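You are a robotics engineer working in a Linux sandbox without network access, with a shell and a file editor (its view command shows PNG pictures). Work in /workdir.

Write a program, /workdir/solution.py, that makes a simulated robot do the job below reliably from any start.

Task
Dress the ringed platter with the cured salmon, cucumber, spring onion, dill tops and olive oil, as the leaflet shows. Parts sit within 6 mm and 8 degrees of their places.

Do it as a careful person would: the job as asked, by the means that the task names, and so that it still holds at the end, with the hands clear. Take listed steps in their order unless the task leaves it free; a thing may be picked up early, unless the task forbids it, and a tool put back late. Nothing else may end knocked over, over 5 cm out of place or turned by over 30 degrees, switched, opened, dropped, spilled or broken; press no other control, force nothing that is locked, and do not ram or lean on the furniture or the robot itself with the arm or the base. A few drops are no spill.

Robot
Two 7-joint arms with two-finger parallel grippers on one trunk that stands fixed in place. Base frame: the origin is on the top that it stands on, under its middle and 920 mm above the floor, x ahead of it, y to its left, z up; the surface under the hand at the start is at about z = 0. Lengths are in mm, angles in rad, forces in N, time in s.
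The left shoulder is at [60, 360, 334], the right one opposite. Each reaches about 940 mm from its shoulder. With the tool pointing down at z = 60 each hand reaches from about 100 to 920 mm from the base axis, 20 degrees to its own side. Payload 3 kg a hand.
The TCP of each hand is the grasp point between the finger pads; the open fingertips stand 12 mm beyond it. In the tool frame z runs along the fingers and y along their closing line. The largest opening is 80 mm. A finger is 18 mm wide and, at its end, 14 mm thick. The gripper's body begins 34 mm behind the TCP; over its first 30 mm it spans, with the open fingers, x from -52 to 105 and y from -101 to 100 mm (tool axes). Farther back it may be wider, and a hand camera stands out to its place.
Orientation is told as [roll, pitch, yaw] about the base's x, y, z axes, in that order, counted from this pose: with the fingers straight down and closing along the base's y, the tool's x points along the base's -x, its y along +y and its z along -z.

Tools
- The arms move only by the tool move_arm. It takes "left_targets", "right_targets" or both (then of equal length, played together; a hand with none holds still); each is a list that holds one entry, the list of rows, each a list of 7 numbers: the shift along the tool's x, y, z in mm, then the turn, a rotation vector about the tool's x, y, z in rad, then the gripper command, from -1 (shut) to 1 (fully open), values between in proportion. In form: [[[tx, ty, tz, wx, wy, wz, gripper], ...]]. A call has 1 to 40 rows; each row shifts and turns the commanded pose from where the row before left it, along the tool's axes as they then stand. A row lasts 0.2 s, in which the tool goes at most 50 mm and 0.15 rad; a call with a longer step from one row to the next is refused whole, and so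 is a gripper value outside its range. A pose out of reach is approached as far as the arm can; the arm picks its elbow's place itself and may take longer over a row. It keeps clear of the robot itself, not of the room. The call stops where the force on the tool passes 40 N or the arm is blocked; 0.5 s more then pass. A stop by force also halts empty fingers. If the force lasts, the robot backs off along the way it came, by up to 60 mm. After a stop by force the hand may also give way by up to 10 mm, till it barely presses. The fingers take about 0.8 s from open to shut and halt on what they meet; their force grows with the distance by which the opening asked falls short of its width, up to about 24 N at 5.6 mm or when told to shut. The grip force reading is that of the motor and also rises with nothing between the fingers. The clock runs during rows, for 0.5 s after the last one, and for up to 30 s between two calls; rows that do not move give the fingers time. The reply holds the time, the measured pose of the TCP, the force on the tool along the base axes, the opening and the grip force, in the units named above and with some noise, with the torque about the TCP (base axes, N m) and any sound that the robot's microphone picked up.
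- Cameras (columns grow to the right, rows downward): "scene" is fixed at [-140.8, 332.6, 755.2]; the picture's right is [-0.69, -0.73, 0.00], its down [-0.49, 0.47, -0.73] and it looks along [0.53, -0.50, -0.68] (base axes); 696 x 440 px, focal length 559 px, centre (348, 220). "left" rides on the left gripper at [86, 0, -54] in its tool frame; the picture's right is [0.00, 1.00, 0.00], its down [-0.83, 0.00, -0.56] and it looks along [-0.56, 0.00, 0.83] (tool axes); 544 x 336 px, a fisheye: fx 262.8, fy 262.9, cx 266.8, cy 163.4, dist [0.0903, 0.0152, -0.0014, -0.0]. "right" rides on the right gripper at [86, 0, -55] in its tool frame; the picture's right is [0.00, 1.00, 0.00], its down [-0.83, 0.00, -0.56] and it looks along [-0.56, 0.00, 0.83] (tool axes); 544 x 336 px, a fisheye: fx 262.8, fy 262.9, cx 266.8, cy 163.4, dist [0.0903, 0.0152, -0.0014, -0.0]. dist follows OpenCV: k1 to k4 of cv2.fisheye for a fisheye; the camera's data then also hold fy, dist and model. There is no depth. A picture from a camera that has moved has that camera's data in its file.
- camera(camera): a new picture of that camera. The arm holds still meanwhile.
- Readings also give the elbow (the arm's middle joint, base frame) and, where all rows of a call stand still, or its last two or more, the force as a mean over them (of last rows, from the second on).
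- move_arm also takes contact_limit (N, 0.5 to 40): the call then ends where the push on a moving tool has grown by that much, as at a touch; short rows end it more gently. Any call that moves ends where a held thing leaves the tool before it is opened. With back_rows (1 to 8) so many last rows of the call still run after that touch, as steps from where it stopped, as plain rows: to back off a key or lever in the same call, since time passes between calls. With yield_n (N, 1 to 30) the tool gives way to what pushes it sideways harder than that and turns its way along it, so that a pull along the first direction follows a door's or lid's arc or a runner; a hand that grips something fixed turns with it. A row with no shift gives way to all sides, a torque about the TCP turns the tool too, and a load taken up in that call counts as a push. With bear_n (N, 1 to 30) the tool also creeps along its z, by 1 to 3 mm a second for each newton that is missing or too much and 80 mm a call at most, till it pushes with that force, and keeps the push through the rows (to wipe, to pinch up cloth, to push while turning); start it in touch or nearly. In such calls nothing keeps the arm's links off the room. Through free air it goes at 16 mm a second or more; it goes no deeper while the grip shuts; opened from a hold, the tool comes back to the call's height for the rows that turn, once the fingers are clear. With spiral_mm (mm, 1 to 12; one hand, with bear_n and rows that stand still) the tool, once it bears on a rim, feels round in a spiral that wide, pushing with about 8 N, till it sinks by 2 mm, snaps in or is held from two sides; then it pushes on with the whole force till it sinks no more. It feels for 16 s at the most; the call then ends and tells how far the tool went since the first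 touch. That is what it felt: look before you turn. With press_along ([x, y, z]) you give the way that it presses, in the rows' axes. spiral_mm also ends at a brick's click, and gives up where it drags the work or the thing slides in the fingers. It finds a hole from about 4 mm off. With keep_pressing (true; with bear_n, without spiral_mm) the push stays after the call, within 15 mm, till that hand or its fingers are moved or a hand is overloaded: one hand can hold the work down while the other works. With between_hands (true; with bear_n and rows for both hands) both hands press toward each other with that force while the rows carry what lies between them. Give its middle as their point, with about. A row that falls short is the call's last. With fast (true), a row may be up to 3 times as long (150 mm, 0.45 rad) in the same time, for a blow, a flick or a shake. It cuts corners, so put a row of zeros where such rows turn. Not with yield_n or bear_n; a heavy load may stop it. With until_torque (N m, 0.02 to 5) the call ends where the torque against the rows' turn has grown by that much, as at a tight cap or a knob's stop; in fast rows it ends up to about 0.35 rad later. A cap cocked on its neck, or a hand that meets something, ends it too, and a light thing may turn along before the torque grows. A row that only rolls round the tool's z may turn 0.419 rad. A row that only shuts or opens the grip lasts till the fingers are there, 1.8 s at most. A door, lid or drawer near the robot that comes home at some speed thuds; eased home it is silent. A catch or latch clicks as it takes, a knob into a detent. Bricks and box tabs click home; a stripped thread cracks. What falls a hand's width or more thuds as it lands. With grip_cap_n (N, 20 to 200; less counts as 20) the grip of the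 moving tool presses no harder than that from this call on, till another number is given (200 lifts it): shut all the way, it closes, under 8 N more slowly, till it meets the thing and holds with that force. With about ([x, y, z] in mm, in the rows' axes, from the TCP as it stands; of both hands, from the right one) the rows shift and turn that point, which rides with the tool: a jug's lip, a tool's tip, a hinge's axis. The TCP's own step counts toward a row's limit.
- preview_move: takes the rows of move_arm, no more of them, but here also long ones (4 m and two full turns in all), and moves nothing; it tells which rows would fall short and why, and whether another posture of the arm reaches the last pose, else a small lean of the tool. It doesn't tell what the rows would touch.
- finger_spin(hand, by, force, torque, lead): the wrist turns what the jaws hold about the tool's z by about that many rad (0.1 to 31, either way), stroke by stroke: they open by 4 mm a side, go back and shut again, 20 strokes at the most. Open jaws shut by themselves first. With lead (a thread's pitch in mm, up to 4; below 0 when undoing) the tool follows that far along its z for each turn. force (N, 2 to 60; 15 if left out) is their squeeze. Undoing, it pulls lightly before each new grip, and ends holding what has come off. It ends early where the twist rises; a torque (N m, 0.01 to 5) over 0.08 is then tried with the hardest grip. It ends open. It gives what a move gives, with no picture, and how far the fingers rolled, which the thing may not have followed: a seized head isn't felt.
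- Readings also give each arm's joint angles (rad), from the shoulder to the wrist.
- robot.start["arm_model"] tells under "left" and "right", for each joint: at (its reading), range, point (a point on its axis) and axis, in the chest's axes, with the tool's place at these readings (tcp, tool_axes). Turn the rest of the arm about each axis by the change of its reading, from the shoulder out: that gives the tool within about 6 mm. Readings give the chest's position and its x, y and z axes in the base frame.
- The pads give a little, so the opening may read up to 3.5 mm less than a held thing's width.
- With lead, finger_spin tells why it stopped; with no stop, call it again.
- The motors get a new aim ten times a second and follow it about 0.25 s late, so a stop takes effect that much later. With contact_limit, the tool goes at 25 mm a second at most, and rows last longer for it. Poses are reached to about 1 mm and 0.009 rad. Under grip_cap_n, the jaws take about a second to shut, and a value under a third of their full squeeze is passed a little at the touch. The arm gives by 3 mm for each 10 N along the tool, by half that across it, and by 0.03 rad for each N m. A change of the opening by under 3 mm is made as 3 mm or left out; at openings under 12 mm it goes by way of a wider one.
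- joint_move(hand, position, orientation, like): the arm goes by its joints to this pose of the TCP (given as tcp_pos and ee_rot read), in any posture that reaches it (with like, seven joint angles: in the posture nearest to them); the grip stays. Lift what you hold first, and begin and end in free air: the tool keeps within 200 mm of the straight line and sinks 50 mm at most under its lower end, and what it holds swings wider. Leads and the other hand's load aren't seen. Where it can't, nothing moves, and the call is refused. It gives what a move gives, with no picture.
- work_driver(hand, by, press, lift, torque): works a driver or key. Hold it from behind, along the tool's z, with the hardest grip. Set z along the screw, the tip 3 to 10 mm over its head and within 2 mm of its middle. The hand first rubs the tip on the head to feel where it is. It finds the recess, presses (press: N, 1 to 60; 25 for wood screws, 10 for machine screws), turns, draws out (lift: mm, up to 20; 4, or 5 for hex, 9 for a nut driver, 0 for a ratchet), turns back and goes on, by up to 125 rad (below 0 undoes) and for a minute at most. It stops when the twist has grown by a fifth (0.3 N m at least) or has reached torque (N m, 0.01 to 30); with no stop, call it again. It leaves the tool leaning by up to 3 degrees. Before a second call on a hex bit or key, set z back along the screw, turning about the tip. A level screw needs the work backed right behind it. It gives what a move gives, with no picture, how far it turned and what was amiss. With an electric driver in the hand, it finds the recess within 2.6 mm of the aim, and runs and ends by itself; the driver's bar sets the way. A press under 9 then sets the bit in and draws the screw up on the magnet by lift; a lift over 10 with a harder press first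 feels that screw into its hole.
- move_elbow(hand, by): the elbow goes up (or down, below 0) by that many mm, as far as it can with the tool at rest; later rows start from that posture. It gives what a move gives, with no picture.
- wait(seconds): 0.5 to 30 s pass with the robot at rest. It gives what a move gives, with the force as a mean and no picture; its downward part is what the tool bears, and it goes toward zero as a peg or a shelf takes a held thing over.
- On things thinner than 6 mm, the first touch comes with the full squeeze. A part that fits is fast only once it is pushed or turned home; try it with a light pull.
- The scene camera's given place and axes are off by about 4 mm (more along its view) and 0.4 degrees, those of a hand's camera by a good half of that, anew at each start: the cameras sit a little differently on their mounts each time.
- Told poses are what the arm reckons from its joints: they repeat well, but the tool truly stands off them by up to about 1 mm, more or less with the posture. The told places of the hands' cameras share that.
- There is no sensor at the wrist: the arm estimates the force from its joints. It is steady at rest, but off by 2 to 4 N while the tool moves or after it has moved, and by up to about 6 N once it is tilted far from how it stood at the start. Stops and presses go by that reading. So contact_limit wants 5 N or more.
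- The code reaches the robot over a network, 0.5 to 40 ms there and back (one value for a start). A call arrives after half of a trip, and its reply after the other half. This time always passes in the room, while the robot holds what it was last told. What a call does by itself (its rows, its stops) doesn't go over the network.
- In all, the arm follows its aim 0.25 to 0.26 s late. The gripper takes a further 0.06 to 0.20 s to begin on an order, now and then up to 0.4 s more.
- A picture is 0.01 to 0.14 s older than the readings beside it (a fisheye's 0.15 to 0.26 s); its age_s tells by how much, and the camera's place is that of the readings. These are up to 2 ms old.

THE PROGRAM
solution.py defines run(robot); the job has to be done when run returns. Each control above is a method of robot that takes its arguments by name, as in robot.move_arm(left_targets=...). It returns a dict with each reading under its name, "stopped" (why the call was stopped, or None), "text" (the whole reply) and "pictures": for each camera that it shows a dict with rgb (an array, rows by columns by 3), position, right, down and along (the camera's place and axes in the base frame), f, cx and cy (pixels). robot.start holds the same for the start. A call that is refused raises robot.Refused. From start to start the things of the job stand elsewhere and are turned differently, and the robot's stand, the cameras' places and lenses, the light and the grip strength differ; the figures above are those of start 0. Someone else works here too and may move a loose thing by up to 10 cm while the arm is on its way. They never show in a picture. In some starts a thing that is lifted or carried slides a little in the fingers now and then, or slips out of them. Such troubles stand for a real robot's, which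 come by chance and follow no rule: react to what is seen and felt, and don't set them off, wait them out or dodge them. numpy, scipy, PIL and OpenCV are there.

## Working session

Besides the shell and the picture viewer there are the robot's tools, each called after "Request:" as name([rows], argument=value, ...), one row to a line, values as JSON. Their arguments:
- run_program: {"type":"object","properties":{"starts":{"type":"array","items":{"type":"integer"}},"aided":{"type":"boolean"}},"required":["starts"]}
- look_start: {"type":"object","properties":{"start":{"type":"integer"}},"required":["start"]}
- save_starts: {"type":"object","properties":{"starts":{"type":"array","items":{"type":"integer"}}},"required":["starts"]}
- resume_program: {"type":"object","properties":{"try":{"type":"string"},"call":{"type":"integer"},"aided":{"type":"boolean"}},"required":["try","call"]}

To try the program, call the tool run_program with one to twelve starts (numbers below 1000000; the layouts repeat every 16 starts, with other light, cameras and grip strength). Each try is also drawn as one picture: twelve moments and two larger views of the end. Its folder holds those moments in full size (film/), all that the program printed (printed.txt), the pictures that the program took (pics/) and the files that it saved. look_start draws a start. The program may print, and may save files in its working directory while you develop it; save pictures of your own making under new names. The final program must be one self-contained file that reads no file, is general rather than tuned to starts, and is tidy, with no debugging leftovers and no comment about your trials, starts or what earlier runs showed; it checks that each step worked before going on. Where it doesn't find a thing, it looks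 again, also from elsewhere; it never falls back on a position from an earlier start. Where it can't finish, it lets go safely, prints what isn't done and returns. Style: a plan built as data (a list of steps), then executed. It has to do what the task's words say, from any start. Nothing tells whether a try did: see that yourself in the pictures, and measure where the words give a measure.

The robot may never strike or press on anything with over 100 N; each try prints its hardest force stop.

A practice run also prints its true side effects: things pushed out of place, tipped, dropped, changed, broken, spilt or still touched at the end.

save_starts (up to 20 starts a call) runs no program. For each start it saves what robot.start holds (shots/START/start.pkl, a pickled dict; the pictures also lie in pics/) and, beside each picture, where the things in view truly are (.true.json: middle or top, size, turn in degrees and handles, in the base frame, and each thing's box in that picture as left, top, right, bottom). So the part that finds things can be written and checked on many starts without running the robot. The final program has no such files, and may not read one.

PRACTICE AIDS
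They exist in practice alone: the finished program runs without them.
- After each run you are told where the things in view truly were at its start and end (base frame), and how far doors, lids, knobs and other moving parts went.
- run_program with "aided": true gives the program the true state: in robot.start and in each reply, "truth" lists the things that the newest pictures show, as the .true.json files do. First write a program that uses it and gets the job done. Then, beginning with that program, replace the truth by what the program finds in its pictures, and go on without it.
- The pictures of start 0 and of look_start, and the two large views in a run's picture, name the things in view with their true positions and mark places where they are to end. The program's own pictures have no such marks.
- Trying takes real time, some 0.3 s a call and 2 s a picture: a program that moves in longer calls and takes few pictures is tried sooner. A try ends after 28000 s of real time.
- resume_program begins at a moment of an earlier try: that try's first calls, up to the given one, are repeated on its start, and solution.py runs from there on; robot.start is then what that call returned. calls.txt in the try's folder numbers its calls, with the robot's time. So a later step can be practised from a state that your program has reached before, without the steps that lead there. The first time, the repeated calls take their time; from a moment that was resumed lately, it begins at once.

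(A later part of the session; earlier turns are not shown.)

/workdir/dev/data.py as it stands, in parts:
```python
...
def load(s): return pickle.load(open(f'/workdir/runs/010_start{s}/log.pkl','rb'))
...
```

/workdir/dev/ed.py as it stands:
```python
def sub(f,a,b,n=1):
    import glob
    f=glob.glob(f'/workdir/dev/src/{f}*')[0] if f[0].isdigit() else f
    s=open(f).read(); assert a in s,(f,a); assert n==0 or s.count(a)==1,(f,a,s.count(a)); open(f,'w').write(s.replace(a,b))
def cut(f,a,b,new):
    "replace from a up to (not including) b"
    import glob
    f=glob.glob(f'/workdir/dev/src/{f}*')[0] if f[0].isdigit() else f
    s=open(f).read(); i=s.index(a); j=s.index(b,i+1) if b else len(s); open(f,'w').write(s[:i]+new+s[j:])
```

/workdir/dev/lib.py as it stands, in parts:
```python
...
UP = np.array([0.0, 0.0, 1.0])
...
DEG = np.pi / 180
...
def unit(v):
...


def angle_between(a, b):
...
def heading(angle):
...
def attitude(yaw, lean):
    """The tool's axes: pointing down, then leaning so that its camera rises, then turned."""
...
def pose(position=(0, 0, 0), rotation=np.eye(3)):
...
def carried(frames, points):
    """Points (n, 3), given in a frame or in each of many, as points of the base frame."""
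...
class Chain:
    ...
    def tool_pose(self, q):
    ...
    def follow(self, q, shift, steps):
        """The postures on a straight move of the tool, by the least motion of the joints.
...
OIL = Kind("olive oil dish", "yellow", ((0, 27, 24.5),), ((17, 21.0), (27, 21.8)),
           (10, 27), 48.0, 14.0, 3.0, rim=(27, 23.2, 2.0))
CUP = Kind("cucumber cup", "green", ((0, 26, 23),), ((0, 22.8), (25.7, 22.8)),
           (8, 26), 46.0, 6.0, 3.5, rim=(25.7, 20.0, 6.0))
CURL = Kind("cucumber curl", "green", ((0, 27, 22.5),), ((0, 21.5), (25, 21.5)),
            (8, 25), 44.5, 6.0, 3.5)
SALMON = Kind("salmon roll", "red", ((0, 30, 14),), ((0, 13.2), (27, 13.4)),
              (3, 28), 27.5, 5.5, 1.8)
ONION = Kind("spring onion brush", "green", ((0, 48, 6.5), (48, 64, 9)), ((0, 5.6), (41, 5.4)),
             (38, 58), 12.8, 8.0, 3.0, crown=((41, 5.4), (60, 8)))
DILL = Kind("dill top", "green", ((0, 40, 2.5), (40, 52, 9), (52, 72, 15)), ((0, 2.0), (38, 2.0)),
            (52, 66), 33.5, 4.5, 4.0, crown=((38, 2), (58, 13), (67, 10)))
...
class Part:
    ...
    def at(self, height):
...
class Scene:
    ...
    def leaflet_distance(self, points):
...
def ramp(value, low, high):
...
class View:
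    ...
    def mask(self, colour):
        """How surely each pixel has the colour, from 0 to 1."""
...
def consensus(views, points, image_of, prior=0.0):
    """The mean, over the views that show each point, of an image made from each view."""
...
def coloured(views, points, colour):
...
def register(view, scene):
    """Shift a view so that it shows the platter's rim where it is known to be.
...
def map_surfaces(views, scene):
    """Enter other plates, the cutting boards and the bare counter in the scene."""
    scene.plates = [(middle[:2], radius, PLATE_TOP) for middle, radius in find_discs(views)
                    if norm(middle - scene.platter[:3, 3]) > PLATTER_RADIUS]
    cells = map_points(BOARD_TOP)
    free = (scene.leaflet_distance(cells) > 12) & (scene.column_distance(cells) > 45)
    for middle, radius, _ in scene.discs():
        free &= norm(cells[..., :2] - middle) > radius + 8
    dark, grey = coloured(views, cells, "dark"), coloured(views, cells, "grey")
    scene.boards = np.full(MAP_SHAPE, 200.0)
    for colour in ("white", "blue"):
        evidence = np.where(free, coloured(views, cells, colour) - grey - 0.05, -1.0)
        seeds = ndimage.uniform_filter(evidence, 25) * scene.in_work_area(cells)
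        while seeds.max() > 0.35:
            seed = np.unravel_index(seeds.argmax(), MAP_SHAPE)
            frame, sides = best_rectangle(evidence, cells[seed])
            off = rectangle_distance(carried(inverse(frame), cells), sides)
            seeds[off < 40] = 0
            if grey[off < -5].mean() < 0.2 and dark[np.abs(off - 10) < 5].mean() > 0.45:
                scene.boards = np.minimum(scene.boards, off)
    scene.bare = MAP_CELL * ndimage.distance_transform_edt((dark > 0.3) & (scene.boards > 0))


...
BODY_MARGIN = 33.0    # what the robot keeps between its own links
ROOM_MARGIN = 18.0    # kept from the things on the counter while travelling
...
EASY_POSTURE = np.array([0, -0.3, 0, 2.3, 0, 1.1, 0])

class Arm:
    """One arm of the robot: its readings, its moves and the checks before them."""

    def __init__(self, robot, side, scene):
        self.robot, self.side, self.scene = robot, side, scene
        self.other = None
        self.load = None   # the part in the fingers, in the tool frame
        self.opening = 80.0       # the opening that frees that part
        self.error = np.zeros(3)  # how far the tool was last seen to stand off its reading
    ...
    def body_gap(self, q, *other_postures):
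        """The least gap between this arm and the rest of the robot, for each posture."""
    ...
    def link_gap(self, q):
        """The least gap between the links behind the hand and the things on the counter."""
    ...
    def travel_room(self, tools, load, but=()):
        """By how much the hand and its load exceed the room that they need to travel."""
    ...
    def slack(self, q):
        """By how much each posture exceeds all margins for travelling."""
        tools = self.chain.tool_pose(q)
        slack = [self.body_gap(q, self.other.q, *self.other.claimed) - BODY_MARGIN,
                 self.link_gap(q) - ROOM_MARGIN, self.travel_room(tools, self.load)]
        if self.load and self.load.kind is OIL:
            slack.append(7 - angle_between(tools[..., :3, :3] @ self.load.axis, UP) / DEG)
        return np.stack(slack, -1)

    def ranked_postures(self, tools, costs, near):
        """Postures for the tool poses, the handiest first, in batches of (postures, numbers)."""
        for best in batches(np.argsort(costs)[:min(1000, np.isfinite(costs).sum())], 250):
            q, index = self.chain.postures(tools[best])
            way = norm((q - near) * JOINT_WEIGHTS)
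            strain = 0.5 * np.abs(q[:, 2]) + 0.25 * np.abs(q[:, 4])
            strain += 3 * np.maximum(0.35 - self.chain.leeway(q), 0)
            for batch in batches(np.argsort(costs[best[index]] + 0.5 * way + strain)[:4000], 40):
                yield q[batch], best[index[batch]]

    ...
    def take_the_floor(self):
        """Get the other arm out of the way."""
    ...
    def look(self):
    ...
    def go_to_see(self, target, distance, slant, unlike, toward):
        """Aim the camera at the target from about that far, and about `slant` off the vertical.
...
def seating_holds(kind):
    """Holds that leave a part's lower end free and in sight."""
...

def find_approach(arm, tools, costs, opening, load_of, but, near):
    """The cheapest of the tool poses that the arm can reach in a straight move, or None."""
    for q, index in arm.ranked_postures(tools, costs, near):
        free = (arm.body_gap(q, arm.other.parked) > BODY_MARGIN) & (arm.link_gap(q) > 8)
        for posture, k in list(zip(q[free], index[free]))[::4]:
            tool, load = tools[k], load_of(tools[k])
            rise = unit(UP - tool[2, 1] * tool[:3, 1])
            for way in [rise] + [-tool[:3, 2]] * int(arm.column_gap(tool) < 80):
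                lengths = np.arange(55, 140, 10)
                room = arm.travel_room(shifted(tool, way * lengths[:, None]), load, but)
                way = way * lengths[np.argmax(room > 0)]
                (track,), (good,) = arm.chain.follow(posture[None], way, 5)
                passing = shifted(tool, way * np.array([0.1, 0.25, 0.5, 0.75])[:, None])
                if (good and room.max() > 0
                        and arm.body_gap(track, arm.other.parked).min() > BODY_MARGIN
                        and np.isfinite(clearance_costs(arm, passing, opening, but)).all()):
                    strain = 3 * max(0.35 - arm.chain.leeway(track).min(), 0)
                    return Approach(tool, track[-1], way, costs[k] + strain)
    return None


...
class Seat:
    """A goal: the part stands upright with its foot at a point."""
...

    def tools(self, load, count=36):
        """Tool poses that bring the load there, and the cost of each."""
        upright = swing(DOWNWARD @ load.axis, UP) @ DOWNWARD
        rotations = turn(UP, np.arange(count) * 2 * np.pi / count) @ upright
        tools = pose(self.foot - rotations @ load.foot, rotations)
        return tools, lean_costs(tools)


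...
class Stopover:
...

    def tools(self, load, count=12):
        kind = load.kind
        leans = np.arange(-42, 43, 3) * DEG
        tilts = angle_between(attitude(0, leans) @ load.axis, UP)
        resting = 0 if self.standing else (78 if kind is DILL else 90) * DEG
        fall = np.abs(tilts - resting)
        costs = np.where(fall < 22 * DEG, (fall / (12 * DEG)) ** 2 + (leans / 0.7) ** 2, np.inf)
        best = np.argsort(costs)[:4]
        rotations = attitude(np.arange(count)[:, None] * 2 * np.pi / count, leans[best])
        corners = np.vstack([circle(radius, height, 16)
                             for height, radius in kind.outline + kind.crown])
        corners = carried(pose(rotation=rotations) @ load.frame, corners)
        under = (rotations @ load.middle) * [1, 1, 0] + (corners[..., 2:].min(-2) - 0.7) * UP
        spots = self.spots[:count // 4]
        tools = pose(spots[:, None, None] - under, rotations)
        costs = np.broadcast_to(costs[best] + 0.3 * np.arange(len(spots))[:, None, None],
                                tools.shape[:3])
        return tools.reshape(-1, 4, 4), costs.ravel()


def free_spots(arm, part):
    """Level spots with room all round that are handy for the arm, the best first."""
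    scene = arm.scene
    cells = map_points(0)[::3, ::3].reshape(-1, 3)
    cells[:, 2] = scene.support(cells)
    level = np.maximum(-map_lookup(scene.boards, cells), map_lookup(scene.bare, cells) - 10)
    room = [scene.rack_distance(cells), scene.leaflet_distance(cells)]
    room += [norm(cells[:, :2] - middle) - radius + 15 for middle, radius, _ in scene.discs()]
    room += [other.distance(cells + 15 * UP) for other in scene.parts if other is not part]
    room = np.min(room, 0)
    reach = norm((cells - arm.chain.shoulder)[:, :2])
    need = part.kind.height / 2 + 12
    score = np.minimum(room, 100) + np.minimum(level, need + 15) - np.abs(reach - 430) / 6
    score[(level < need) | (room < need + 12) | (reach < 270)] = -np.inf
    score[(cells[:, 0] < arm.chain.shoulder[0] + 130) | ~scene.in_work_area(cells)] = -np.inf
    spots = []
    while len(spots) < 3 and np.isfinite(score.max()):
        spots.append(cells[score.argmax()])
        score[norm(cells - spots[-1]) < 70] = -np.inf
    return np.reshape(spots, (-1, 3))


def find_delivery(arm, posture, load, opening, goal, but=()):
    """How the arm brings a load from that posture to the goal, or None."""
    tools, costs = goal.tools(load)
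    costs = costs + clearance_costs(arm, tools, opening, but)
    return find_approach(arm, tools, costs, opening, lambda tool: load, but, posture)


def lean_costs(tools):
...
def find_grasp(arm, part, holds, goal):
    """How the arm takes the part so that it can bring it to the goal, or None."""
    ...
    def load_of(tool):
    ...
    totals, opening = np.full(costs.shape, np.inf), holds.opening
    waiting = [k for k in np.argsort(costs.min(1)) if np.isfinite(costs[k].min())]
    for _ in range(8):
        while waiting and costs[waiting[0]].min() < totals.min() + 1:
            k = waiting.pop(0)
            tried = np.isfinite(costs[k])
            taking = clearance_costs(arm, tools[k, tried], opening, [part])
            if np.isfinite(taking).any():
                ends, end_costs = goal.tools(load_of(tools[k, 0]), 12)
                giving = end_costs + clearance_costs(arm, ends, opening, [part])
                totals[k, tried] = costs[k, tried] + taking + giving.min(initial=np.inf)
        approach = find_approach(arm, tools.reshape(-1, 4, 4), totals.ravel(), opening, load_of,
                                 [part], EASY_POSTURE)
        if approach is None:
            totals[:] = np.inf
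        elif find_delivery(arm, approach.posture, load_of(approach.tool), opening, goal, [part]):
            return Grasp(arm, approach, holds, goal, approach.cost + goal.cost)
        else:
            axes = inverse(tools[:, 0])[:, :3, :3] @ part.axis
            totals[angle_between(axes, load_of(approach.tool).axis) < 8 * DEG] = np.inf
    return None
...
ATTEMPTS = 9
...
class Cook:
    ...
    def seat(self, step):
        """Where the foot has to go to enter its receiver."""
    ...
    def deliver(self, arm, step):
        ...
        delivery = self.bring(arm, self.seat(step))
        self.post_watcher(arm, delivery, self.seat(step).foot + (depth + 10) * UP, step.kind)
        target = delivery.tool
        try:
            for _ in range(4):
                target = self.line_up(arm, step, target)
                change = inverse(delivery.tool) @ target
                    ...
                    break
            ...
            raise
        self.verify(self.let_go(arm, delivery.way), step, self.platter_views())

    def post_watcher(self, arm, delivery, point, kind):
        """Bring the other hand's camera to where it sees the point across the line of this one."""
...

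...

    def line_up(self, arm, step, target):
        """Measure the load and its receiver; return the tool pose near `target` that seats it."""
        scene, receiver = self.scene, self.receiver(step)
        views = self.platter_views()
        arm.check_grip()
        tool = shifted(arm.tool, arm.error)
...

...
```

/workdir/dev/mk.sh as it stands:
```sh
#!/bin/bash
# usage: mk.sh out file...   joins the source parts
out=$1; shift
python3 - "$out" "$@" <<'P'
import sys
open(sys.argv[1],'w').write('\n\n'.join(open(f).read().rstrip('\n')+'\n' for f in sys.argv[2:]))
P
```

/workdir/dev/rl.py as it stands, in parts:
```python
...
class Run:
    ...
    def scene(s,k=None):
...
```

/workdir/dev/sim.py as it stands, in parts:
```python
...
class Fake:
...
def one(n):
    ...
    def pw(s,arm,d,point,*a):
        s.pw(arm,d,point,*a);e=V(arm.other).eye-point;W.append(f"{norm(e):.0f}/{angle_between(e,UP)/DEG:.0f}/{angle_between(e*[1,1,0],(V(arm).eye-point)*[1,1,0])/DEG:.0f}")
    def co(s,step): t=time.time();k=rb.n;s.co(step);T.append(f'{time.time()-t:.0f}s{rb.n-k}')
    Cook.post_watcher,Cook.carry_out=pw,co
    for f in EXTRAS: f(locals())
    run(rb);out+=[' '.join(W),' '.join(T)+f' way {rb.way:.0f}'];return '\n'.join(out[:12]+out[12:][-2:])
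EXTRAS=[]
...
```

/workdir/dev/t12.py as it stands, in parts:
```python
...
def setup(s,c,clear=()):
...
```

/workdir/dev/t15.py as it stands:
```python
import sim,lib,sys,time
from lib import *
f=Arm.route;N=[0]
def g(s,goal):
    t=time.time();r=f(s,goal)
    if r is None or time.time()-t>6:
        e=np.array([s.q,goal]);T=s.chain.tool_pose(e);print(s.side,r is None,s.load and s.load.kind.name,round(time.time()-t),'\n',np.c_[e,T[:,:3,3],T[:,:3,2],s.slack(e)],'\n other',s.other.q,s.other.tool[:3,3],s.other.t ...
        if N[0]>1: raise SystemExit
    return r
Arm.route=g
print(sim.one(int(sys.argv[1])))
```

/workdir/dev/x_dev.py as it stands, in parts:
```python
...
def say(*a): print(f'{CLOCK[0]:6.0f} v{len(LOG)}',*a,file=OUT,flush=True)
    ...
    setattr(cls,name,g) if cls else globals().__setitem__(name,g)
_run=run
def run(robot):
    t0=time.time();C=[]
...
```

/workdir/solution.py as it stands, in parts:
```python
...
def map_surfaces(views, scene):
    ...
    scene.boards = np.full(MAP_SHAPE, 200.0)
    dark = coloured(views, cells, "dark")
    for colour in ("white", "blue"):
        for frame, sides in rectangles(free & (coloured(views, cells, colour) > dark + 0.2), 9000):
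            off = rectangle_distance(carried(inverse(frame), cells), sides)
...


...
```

View /workdir/v/a.png

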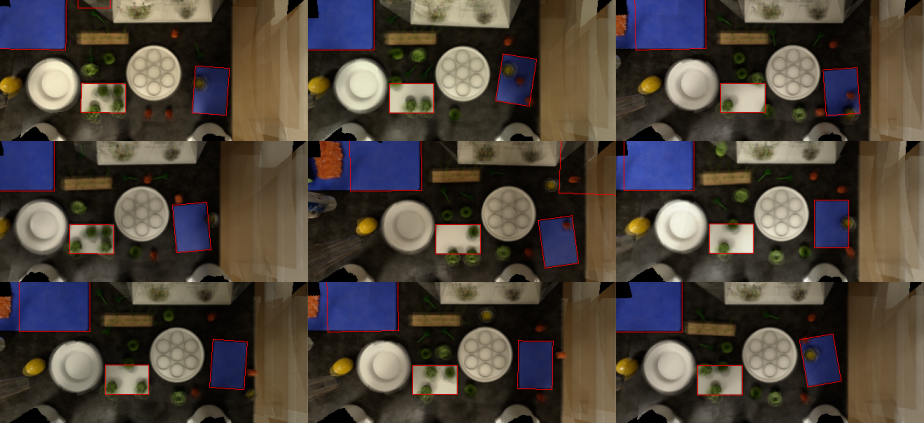

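```bash
cd /workdir/dev; python3 - <<'E'
from ed import *
sub('50','''    dark, grey = coloured(views, cells, "dark"), coloured(views, cells, "grey")
''','''    dark = coloured(views, cells, "dark")
    grey = consensus(views, cells, lambda view: np.maximum(view.mask("dark"), view.mask("grey")))
''')
sub('70','''    def tools(self, load, count=36):
        """Tool poses that bring the load there, and the cost of each."""''','''    def tools(self, arm, load, count=36):
        """Tool poses that bring the load there, and the cost of each.

        Those are cheap in which the two hands' cameras can look at it across each other.
        """''')
sub('70','''        return tools, lean_costs(tools)''','''        watched_from = unit((arm.other.chain.shoulder - self.foot) * [1, 1, 0])
        crossing = np.abs(rotations[:, :, 1] @ watched_from)
        return tools, lean_costs(tools) + 1.5 * ramp(crossing, 0.85, 0.3)''')
sub('70','def tools(self, load, count=12):','def tools(self, arm, load, count=12):')
sub('70','goal.tools(load)','goal.tools(arm, load)')
sub('70','goal.tools(load_of','goal.tools(arm, load_of')
cut('85','    def post_watcher','    def line_up','''    def post_watcher(self, arm, delivery, point):
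        """Aim the other hand's camera at the point, from its own side. Returns who can see it."""
        watcher = arm.other
        side = unit((watcher.chain.shoulder - point) * [1, 1, 0])
        across = arm.tool[:3, 1] * np.sign(arm.tool[:3, 1] @ side)
        arm.claimed = arm.chain.follow(arm.q[None], -delivery.way, 2)[0][0]
        try:
            watcher.go_to_see(point, 240, 60 * DEG, (), [side + 0.7 * across])
        except Setback:
            return [arm]
        finally:
            arm.claimed = []
        return [arm, watcher]

    def platter_views(self, arms):
        """A picture from each of the hands, set right by the platter's rim."""
        views = [arm.look() for arm in arms]
        for arm, view in zip(arms, views):
            error = register(view, self.scene)
            arm.error = np.zeros(3) if error is None else error
        return views

''')
sub('85','''        self.post_watcher(arm, delivery, self.seat(step).foot + (depth + 10) * UP, step.kind)
''','''        watchers = self.post_watcher(arm, delivery, self.seat(step).foot + (depth + 10) * UP)
''')
sub('85','self.line_up(arm, step, target)','self.line_up(arm, step, target, self.platter_views(watchers))')
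sub('85','def line_up(self, arm, step, target):','def line_up(self, arm, step, target, views):')
sub('85','        views = self.platter_views()\n','')
sub('85','step, self.platter_views())','step, self.platter_views(watchers))\n        arm.take_the_floor()')
sub('sim.py','s.pw(arm,d,point,*a);','r=s.pw(arm,d,point,*a);');sub('sim.py','''[1,1,0])/DEG:.0f}")''','''[1,1,0])/DEG:.0f}");return r''')
E
./mk.sh lib.py src/*.py; cat > t16.py <<'E'
from t12 import *
sc,R,L,p=setup(22,(467,-497));sc.unknown=0
T=pose([350,-320,31.],attitude(np.arange(36)*10*DEG,0));near=np.array([-.3,.2,0,2.6,0,.3,0]);print(R.chain.low,R.chain.high)
np.set_printoptions(precision=2)
for k,(q,i) in enumerate(R.ranked_postures(T,np.zeros(36),near)):
    tr,g=R.chain.follow(q,UP*55,5)
    for j in range(0,40,10): print(q[j],tr[j,-1],g[j],R.body_gap(tr[j],L.parked).min().round())
    if k>0: break
E
python3 t16.py
```

```text
[-2.9 -1.7 -2.9  0.1 -2.9 -0.6 -3.6] [2.9 1.7 2.9 3.  2.9 3.1 2.1]
[ 0.14  0.21  0.    3.    0.01 -0.06 -0.05] [ 0.15 -0.09 -0.02  3.05 -0.01  0.18 -0.03] False 63.0
[ 0.14  0.21  0.02  2.99  0.07 -0.06 -0.44] [ 0.22 -0.09 -0.09  3.05 -0.05  0.18 -0.36] False 66.0
[ 0.14  0.21 -0.04  2.99 -0.15 -0.06 -0.28] [-0.03 -0.09  0.2   3.05  0.1   0.18 -0.45] False 66.0
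[-0.13  0.24  0.01  2.9  -1.03  0.    0.03] [-0.65 -0.12  0.95  3.03  0.5   0.21 -1.07] False 30.0
[ 0.14  0.21  0.04  2.99  0.15 -0.06 -0.67] [ 0.31 -0.09 -0.2   3.05 -0.1   0.18 -0.5 ] False 66.0
[-0.09  0.23 -0.03  2.91 -0.98 -0.01  0.34] [-0.63 -0.12  0.92  3.03  0.48  0.21 -0.71] False 33.0
[-0.16  0.24  0.03  2.9  -1.06  0.01  0.58] [-0.67 -0.12  0.97  3.03  0.51  0.21 -0.55] False 29.0
[ 0.14  0.21  0.08  2.99  0.31 -0.06  0.27] [ 0.47 -0.09 -0.4   3.05 -0.19  0.18  0.61] False 49.0
```

```bash
cd /workdir/dev; python3 - <<'E'
from ed import *
sub('70','''but, near):
    """The cheapest of the tool poses that the arm can reach in a straight move, or None."""''','''but, start=None):
    """The cheapest of the tool poses that the arm can reach in a straight move, or None.

    If the arm is to bring the load along, `start` is the posture that it comes from.
    """''')
sub('70','arm.ranked_postures(tools, costs, near)','arm.ranked_postures(tools, costs, EASY_POSTURE if start is None else start)')
sub('70','[part], EASY_POSTURE)','[part])')
sub('70','''        for posture, k in list(zip''','''        if start is not None:
            halfway = arm.chain.tool_pose(np.linspace(start, q, 5))
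            free &= spill_room(halfway, load_of(tools[0])).min(0) > -10
        for posture, k in list(zip''')
cut('60','        slack = [self.body_gap(q, self.other.q, *','    def ranked_postures','''        return np.stack([self.body_gap(q, self.other.q, *self.other.claimed) - BODY_MARGIN,
                         self.link_gap(q) - ROOM_MARGIN, self.travel_room(tools, self.load),
                         spill_room(tools, self.load)], -1)

''')
sub('60','class Arm:','''def spill_room(tools, load):
    """By how many more degrees the load may tilt in each tool pose."""
    if load is None or load.kind is not OIL:
        return np.full(tools.shape[:-2], 180.0)
    return 7 - angle_between(tools[..., :3, :3] @ load.axis, UP) / DEG


class Arm:''')
E
./mk.sh lib.py src/*.py; cat >> sim.py <<'E'
E
python3 - <<'E'
from ed import *
sub('/workdir/dev/sim.py',"    for f in EXTRAS",'''    if not hasattr(lib,'pg'): lib.pg=lib.plan_grasp
    def pg(arms,p,seat):
        g=lib.pg(arms,p,seat)
        if g.goal is not seat: out.append(f'  stopover {p.kind.name} {p.middle} {p.axis} {g.arm.side} {g.cost:.1f}')
        return g
    lib.plan_grasp=pg;lib.ATTEMPTS=2
    for f in EXTRAS''')
E
export OMP_NUM_THREADS=1; timeout 570 python3 sim.py 19 16 22 30
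```

```text
== 19
269/60/140 298/60/70 269/60/140 298/60/100 269/60/140 298/60/120 327/60/80 298/60/110 298/60/90 298/60/70 269/60/130 240/60/150 298/60/80 269/60/110 788/55/33 240/60/130
2s10 2s9 2s10 4s16 3s9 6s16 3s16 4s9 8s10 8s11 3s9 3s10 3s15 8s11 22s6 6s19 way 194
== 16
  stopover salmon roll [ 184.9 -335.    13.2] [-0.2  1.  -0. ] left 10.4
  stopover dill top [ 501.5 -136.9    9.5] [1.  0.2 0.2] right 7.2
298/60/120 298/60/100 298/60/60 298/60/100 298/60/80 355/60/100 298/60/80 298/60/100 874/58/43 269/60/130 298/60/110 298/60/110 298/60/110 240/60/140 867/59/43 240/60/130
4s12 3s9 4s11 3s10 3s9 3s10 3s9 4s9 39s19 12s12 2s9 5s11 3s9 7s14 29s7 3s10 way 202
== 22
the olive oil dish on the middle ring: no clear way for the right arm
Stopping: a hand cannot get rid of its part

 way 9
== 30
  stopover salmon roll [ 171.1 -334.7   15. ] [-0.  0.  1.] left 11.8
  stopover dill top [537.7  41.4   9.8] [-0.2 -1.   0.2] right 9.3
  stopover dill top [240.   30.   18.1] [-0.5 -0.9  0.2] right 6.7
  stopover dill top [240.   30.   18.1] [-0.5 -0.8  0.2] right 6.7
  stopover dill top [240.   30.   18.1] [-0.5 -0.8  0.2] right 6.7
the dill top on ring 1: it does not come to lie handy
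  stopover dill top [240.   30.   18.1] [-0.5 -0.8  0.2] right 6.7
  stopover dill top [240.   30.   18.1] [-0.5 -0.8  0.2] right 6.7
  stopover dill top [240.   30.   18.1] [-0.5 -0.8  0.2] right 6.7
  stopover dill top [240.   30.   18.1] [-0.5 -0.8  0.2] right 6.7
the dill top on ring 1: it does not come to lie handy
269/60/130 327/60/90 240/60/140 298/60/100 240/60/140 298/60/120 298/60/140 298/60/100 298/60/100 355/60/70 298/60/100 298/60/60 298/60/100
3s10 2s9 20s15 4s16 3s9 4s13 3s15 7s9 9s22 5s12 6s11 3s10 2s9 46s40 52s40 51s40 way 329
```

```bash
cd /workdir/dev; export OMP_NUM_THREADS=1; python3 t15.py 22 | head -4; cat > t16.py <<'E'
from t12 import *
import lib
sc,R,L,p=setup(30,(538,41),(OIL,CUP,CURL,SALMON,ONION));sc.unknown=0
seat=Seat(sc.platter[:3,3]+[68,0,18])
for c in ((240,30,18.1),(480,-300,10)):
  for a in range(0,360,45):
    p.axis=heading(a*DEG)*.978+UP*.208;p.foot=c-36*p.axis
    print(c,a,[(g:=find_grasp(A,p,seating_holds(DILL),seat)) and round(g.cost,1) for A in (R,L)])
E
python3 t16.py | sed 's/np.float64//g'
```

```text
right True olive oil dish 5 
 [[  -0.3    0.2   -0.     2.6    0.     0.3   -0.   466.7 -497.1   87.2   -0.     0.    -1.    30.5  133.3    2.7    7. ]
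 [  -0.4    0.3    0.6    2.5    2.7   -0.4    0.3  349.9 -320.3   86.2    0.     0.    -1.    24.5  176.9    1.8    7. ]] 
 other [-0.8 -0.6  0.   2.3  0.   1.4  0. ] [334.6 642.8 456.1] [ 0.  0. -1.]
(240, 30, 18.1) 0 [(2.5), (2.5)]
(240, 30, 18.1) 45 [(2.5), (2.6)]
(240, 30, 18.1) 90 [(2.5), (2.8)]
(240, 30, 18.1) 135 [None, None]
(240, 30, 18.1) 180 [None, None]
(240, 30, 18.1) 225 [(4.3), (2.8)]
(240, 30, 18.1) 270 [(2.5), (2.5)]
(240, 30, 18.1) 315 [(2.5), (2.5)]
(480, -300, 10) 0 [(2.8), None]
(480, -300, 10) 45 [(2.8), (4.3)]
(480, -300, 10) 90 [(2.6), (2.7)]
(480, -300, 10) 135 [(2.8), (2.8)]
(480, -300, 10) 180 [(2.8), (2.6)]
(480, -300, 10) 225 [(2.7), None]
(480, -300, 10) 270 [(2.6), None]
(480, -300, 10) 315 [(2.8), None]
```

```bash
cd /workdir/dev; export OMP_NUM_THREADS=1; python3 - <<'E'
from ed import *
sub('70','.min(0) > -10','.min(0) > -1')
cut('70','        costs = np.broadcast_to(costs[best]','def free_spots','''        behind = carried(tools, load.at(180)[None])[..., 0, :] * [1, 1, 0] + 150 * UP
        room = np.minimum(arm.scene.leaflet_distance(behind), (behind - arm.chain.shoulder)[..., 0])
        costs = costs[best] + 0.3 * np.arange(len(spots))[:, None, None] + 3 * ramp(room, 170, 80)
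        return tools.reshape(-1, 4, 4), costs.ravel()


''')
E
./mk.sh lib.py src/*.py; timeout 570 python3 sim.py 22 30
```

```text
== 22
  stopover dill top [ 524.8 -268.     9.9] [0.1 1.  0.2] right 11.7
326/60/90 355/60/100 326/60/100 298/60/70 326/60/80 298/60/80 298/60/100 240/60/68 298/60/70 298/60/50 298/60/100 355/60/80 298/60/100 240/60/130 954/62/42 240/60/130
5s11 3s12 4s12 9s12 3s9 3s9 3s9 7s11 13s10 4s9 3s9 4s10 3s10 12s16 27s7 3s10 way 191
== 30
  stopover salmon roll [ 171.1 -334.7   15. ] [-0.  0.  1.] left 11.8
  stopover dill top [537.7  41.4   9.8] [-0.2 -1.   0.2] right 9.3
  stopover dill top [681.6  83.    9.3] [-0.7 -0.7  0.2] left 11.3
  stopover dill top [510.  264.   18.1] [-0.9  0.5  0.2] right 6.7
269/60/130 327/60/90 240/60/140 298/60/100 240/60/140 298/60/120 298/60/140 298/60/100 298/60/100 355/60/70 298/60/100 298/60/60 298/60/100 269/60/120 825/57/33 269/60/120
3s10 2s9 22s15 3s16 4s9 5s13 4s15 8s9 9s22 5s12 6s11 3s10 2s9 10s16 34s10 13s31 way 244
```

```bash
cd /workdir/dev; export OMP_NUM_THREADS=1; python3 - <<'E'
from ed import *
sub('70','''        return tools, lean_costs(tools) + 1.5 * ramp(crossing, 0.85, 0.3)''','''        in_the_way = ramp(-rotations[:, :, 2] @ watched_from, 0.1, 0.6)
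        return tools, lean_costs(tools) + 1.5 * ramp(crossing, 0.85, 0.3) + 3 * in_the_way''')
sub('x_dev.py','_run=run\n','_run=run;ATTEMPTS=4\n') if 0 else None
sub('/workdir/dev/x_dev.py','_run=run\n','''_run=run;_print=print;SEEN=[]
def print(*a,**k):
    if k: return _print(*a,**k)
    say('PRINT',*a);SEEN.append(a)
    if len(SEEN)<7 or 'views' in a: _print(*a)
''')
E
./mk.sh lib.py src/*.py; ./mk.sh ../solution.py src/*.py x_dev.py; timeout 570 python3 sim.py 19 22
```

```text
== 19
269/60/140 298/60/70 269/60/140 298/60/100 269/60/140 298/60/80 327/60/80 298/60/110 298/60/90 298/60/70 269/60/130 240/60/150 298/60/80 269/60/110 269/60/110 240/60/130
3s10 2s9 2s10 5s16 3s9 4s15 4s16 3s9 7s10 8s11 2s9 3s10 3s15 8s11 25s12 5s19 way 196
== 22
  stopover dill top [ 524.8 -268.     9.9] [0.1 1.  0.2] right 11.7
326/60/90 355/60/100 326/60/100 298/60/70 326/60/80 298/60/80 298/60/100 240/60/68 298/60/70 298/60/50 298/60/100 355/60/80 298/60/100 240/60/130 954/62/42 240/60/130
5s11 2s12 3s12 9s12 3s9 3s9 2s9 7s11 13s10 4s9 3s9 5s10 2s10 12s16 26s7 3s10 way 191
```

Request:
run_program(starts=[5,3,1], aided=true)

```text
start 5: the program ran to its end; ended at 181 s after 96 calls; force stops 0; side effects: bites oil is still touched; picture: runs/012_start5/film.png
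truly, at the start (base frame, mm): ringed platter middle [350.0, -120.0, 7.0], turned -90.0 degrees; cucumber cup middle [364.0, 144.0, 13.0], turned 175.0 degrees; salmon roll middle [179.0, -99.0, 15.0], turned 8.0 degrees; dill top middle [428.0, 149.0, 6.0], turned -105.0 degrees; cucumber ribbon curl middle [409.0, 71.0, 14.0], turned 41.0 degrees; spring onion brush middle [495.0, 138.0, 37.0], turned -90.0 degrees; cucumber cup middle [191.0, 129.0, 21.0], turned 127.0 degrees; salmon roll middle [176.0, -186.0, 15.0], turned -40.0 degrees; dill top middle [591.0, 118.0, 6.0], turned 120.0 degrees; cucumber ribbon curl middle [273.0, 95.0, 22.0], turned -20.0 degrees; spring onion brush middle [495.0, 74.0, 37.0], turned -90.0 degrees; cucumber cup middle [212.0, 31.0, 21.0], turned -40.0 degrees; salmon roll middle [514.0, -209.0, 15.0], turned 169.0 degrees; dill top middle [443.0, -309.0, 6.0], turned -94.0 degrees; cucumber ribbon curl middle [273.0, 31.0, 22.0], turned 50.0 degrees; spring onion brush middle [495.0, 10.0, 37.0], turned -90.0 degrees
truly, at the end (base frame, mm): ringed platter middle [350.0, -120.0, 7.0], turned -90.0 degrees; cucumber cup middle [364.0, 144.0, 13.0], turned 175.0 degrees; salmon roll middle [179.0, -99.0, 15.0], turned 8.0 degrees; dill top middle [428.0, 149.0, 6.0], turned -105.0 degrees; cucumber ribbon curl middle [409.0, 71.0, 14.0], turned 41.0 degrees; spring onion brush middle [495.0, 138.0, 37.0], turned -90.0 degrees; cucumber cup middle [191.0, 129.0, 21.0], turned 127.0 degrees; salmon roll middle [176.0, -186.0, 15.0], turned -40.0 degrees; dill top middle [591.0, 118.0, 6.0], turned 120.0 degrees; cucumber ribbon curl middle [273.0, 95.0, 22.0], turned -20.0 degrees; spring onion brush middle [495.0, 74.0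, 37.0], turned -90.0 degrees; cucumber cup middle [212.0, 31.0, 21.0], turned -40.0 degrees; salmon roll middle [514.0, -209.0, 15.0], turned 169.0 degrees; dill top middle [443.0, -309.0, 6.0], turned -94.0 degrees; cucumber ribbon curl middle [273.0, 31.0, 22.0], turned 50.0 degrees; spring onion brush middle [495.0, 10.0, 37.0], turned -90.0 degrees
the olive oil dish on the middle ring: no clear way for the right arm
the olive oil dish on the middle ring: no clear way for the right arm
the olive oil dish on the middle ring: no clear way for the right arm
the olive oil dish on the middle ring: no clear way for the right arm
the olive oil dish on the middle ring: no clear way for the right arm
the olive oil dish on the middle ring: no clear way for the right arm
26 views 205 s

start 3: the program ran to its end; ended at 796 s after 581 calls; force stops 0; side effects: bites roll0 broken; bites roll2 broken; bites roll1 is still touched; picture: runs/012_start3/film.png
truly, at the start (base frame, mm): ringed platter middle [346.0, -125.0, 7.0], turned -90.0 degrees; cucumber cup middle [424.0, 61.0, 13.0], turned 153.0 degrees; salmon roll middle [481.0, -317.0, 15.0], turned -171.0 degrees; dill top middle [588.0, 167.0, 6.0], turned -166.0 degrees; cucumber ribbon curl middle [432.0, 153.0, 14.0], turned -95.0 degrees; spring onion brush middle [495.0, 138.0, 37.0], turned -90.0 degrees; cucumber cup middle [212.0, 95.0, 21.0], turned -65.0 degrees; salmon roll middle [235.0, -407.0, 23.0], turned 20.0 degrees; dill top middle [359.0, 98.0, 6.0], turned -152.0 degrees; cucumber ribbon curl middle [313.0, 158.0, 19.0], turned -178.0 degrees; spring onion brush middle [495.0, 74.0, 37.0], turned -90.0 degrees; cucumber cup middle [212.0, 31.0, 21.0], turned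 -40.0 degrees; salmon roll middle [316.0, -367.0, 23.0], turned -130.0 degrees; dill top middle [356.0, 30.0, 6.0], turned -147.0 degrees; cucumber ribbon curl middle [175.0, -90.0, 14.0], turned -85.0 degrees; spring onion brush middle [495.0, 10.0, 37.0], turned -90.0 degrees
truly, at the end (base frame, mm): ringed platter middle [346.0, -125.0, 7.0], turned -90.0 degrees; cucumber cup middle [413.0, -125.0, 22.0], turned 170.0 degrees; salmon roll middle [465.0, -403.0, 15.0], turned -180.0 degrees; dill top middle [588.0, 167.0, 6.0], turned -166.0 degrees; cucumber ribbon curl middle [278.0, -126.0, 23.0], turned -176.0 degrees; spring onion brush middle [495.0, 138.0, 37.0], turned -90.0 degrees; cucumber cup middle [312.0, -183.0, 22.0], turned 53.0 degrees; salmon roll middle [315.0, -182.0, 89.0], turned -105.0 degrees; dill top middle [359.0, 98.0, 6.0], turned -152.0 degrees; cucumber ribbon curl middle [380.0, -184.0, 23.0], turned 167.0 degrees; spring onion brush middle [495.0, 74.0, 37.0], turned -90.0 degrees; cucumber cup middle [312.0, -65.0, 22.0], turned -94.0 degrees; salmon roll middle [313.0, -68.0, 33.0], turned 138.0 degrees; dill top middle [356.0, 30.0, 6.0], turned -147.0 degrees; cucumber ribbon curl middle [381.0, -66.0, 23.0], turned -139.0 degrees; spring onion brush middle [495.0, 10.0, 37.0], turned -90.0 degrees
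the cucumber curl on ring 4: the fingers met something on their way to the cucumber curl
the cucumber curl on ring 6: the fingers met something on their way to the cucumber curl
the salmon roll on ring 1: it stopped 4 mm above its seat
the salmon roll on ring 1: the right hand cannot set its part down as it holds it
the salmon roll on ring 1: the right hand cannot set its part down as it holds it
the salmon roll on ring 1: the right hand cannot set its part down as it holds it
128 views 747 s

start 1: the program ran to its end; ended at 179 s after 120 calls; force stops 0; side effects: bites oil is still touched; picture: runs/012_start1/film.png
truly, at the start (base frame, mm): ringed platter middle [350.0, -120.0, 7.0], turned -90.0 degrees; cucumber cup middle [175.0, -95.0, 13.0], turned -100.0 degrees; salmon roll middle [248.0, -438.0, 15.0], turned 76.0 degrees; dill top middle [548.0, 189.0, 6.0], turned 168.0 degrees; cucumber ribbon curl middle [273.0, 159.0, 22.0], turned -90.0 degrees; spring onion brush middle [495.0, 138.0, 37.0], turned -90.0 degrees; cucumber cup middle [190.0, 149.0, 21.0], turned -101.0 degrees; salmon roll middle [203.0, -200.0, 15.0], turned -179.0 degrees; dill top middle [393.0, 139.0, 6.0], turned 6.0 degrees; cucumber ribbon curl middle [337.0, 94.0, 14.0], turned -174.0 degrees; spring onion brush middle [495.0, 74.0, 37.0], turned -90.0 degrees; cucumber cup middle [420.0, 41.0, 13.0], turned -56.0 degrees; salmon roll middle [242.0, -323.0, 23.0], turned -83.0 degrees; dill top middle [512.0, -203.0, 6.0], turned -102.0 degrees; cucumber ribbon curl middle [378.0, -281.0, 22.0], turned 80.0 degrees; spring onion brush middle [495.0, 10.0, 37.0], turned -90.0 degrees
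truly, at the end (base frame, mm): ringed platter middle [350.0, -120.0, 7.0], turned -90.0 degrees; cucumber cup middle [175.0, -95.0, 13.0], turned -100.0 degrees; salmon roll middle [248.0, -438.0, 15.0], turned 76.0 degrees; dill top middle [548.0, 189.0, 6.0], turned 168.0 degrees; cucumber ribbon curl middle [273.0, 159.0, 22.0], turned -90.0 degrees; spring onion brush middle [495.0, 138.0, 37.0], turned -90.0 degrees; cucumber cup middle [190.0, 149.0, 21.0], turned -101.0 degrees; salmon roll middle [203.0, -200.0, 15.0], turned -179.0 degrees; dill top middle [393.0, 139.0, 6.0], turned 6.0 degrees; cucumber ribbon curl middle [337.0, 94.0, 14.0], turned -174.0 degrees; spring onion brush middle [495.0, 74.0, 37.0], turned -90.0 degrees; cucumber cup middle [420.0, 41.0, 13.0], turned -56.0 degrees; salmon roll middle [242.0, -323.0, 23.0], turned -83.0 degrees; dill top middle [512.0, -203.0, 6.0], turned -102.0 degrees; cucumber ribbon curl middle [378.0, -281.0, 22.0], turned 80.0 degrees; spring onion brush middle [495.0, 10.0, 37.0], turned -90.0 degrees
the olive oil dish on the middle ring: it stopped 3 mm above its seat
the olive oil dish on the middle ring: the right hand cannot set its part down as it holds it
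the olive oil dish on the middle ring: the right hand cannot set its part down as it holds it
the olive oil dish on the middle ring: the right hand cannot set its part down as it holds it
the olive oil dish on the middle ring: the right hand cannot set its part down as it holds it
the olive oil dish on the middle ring: the right hand cannot set its part down as it holds it
34 views 186 s
```

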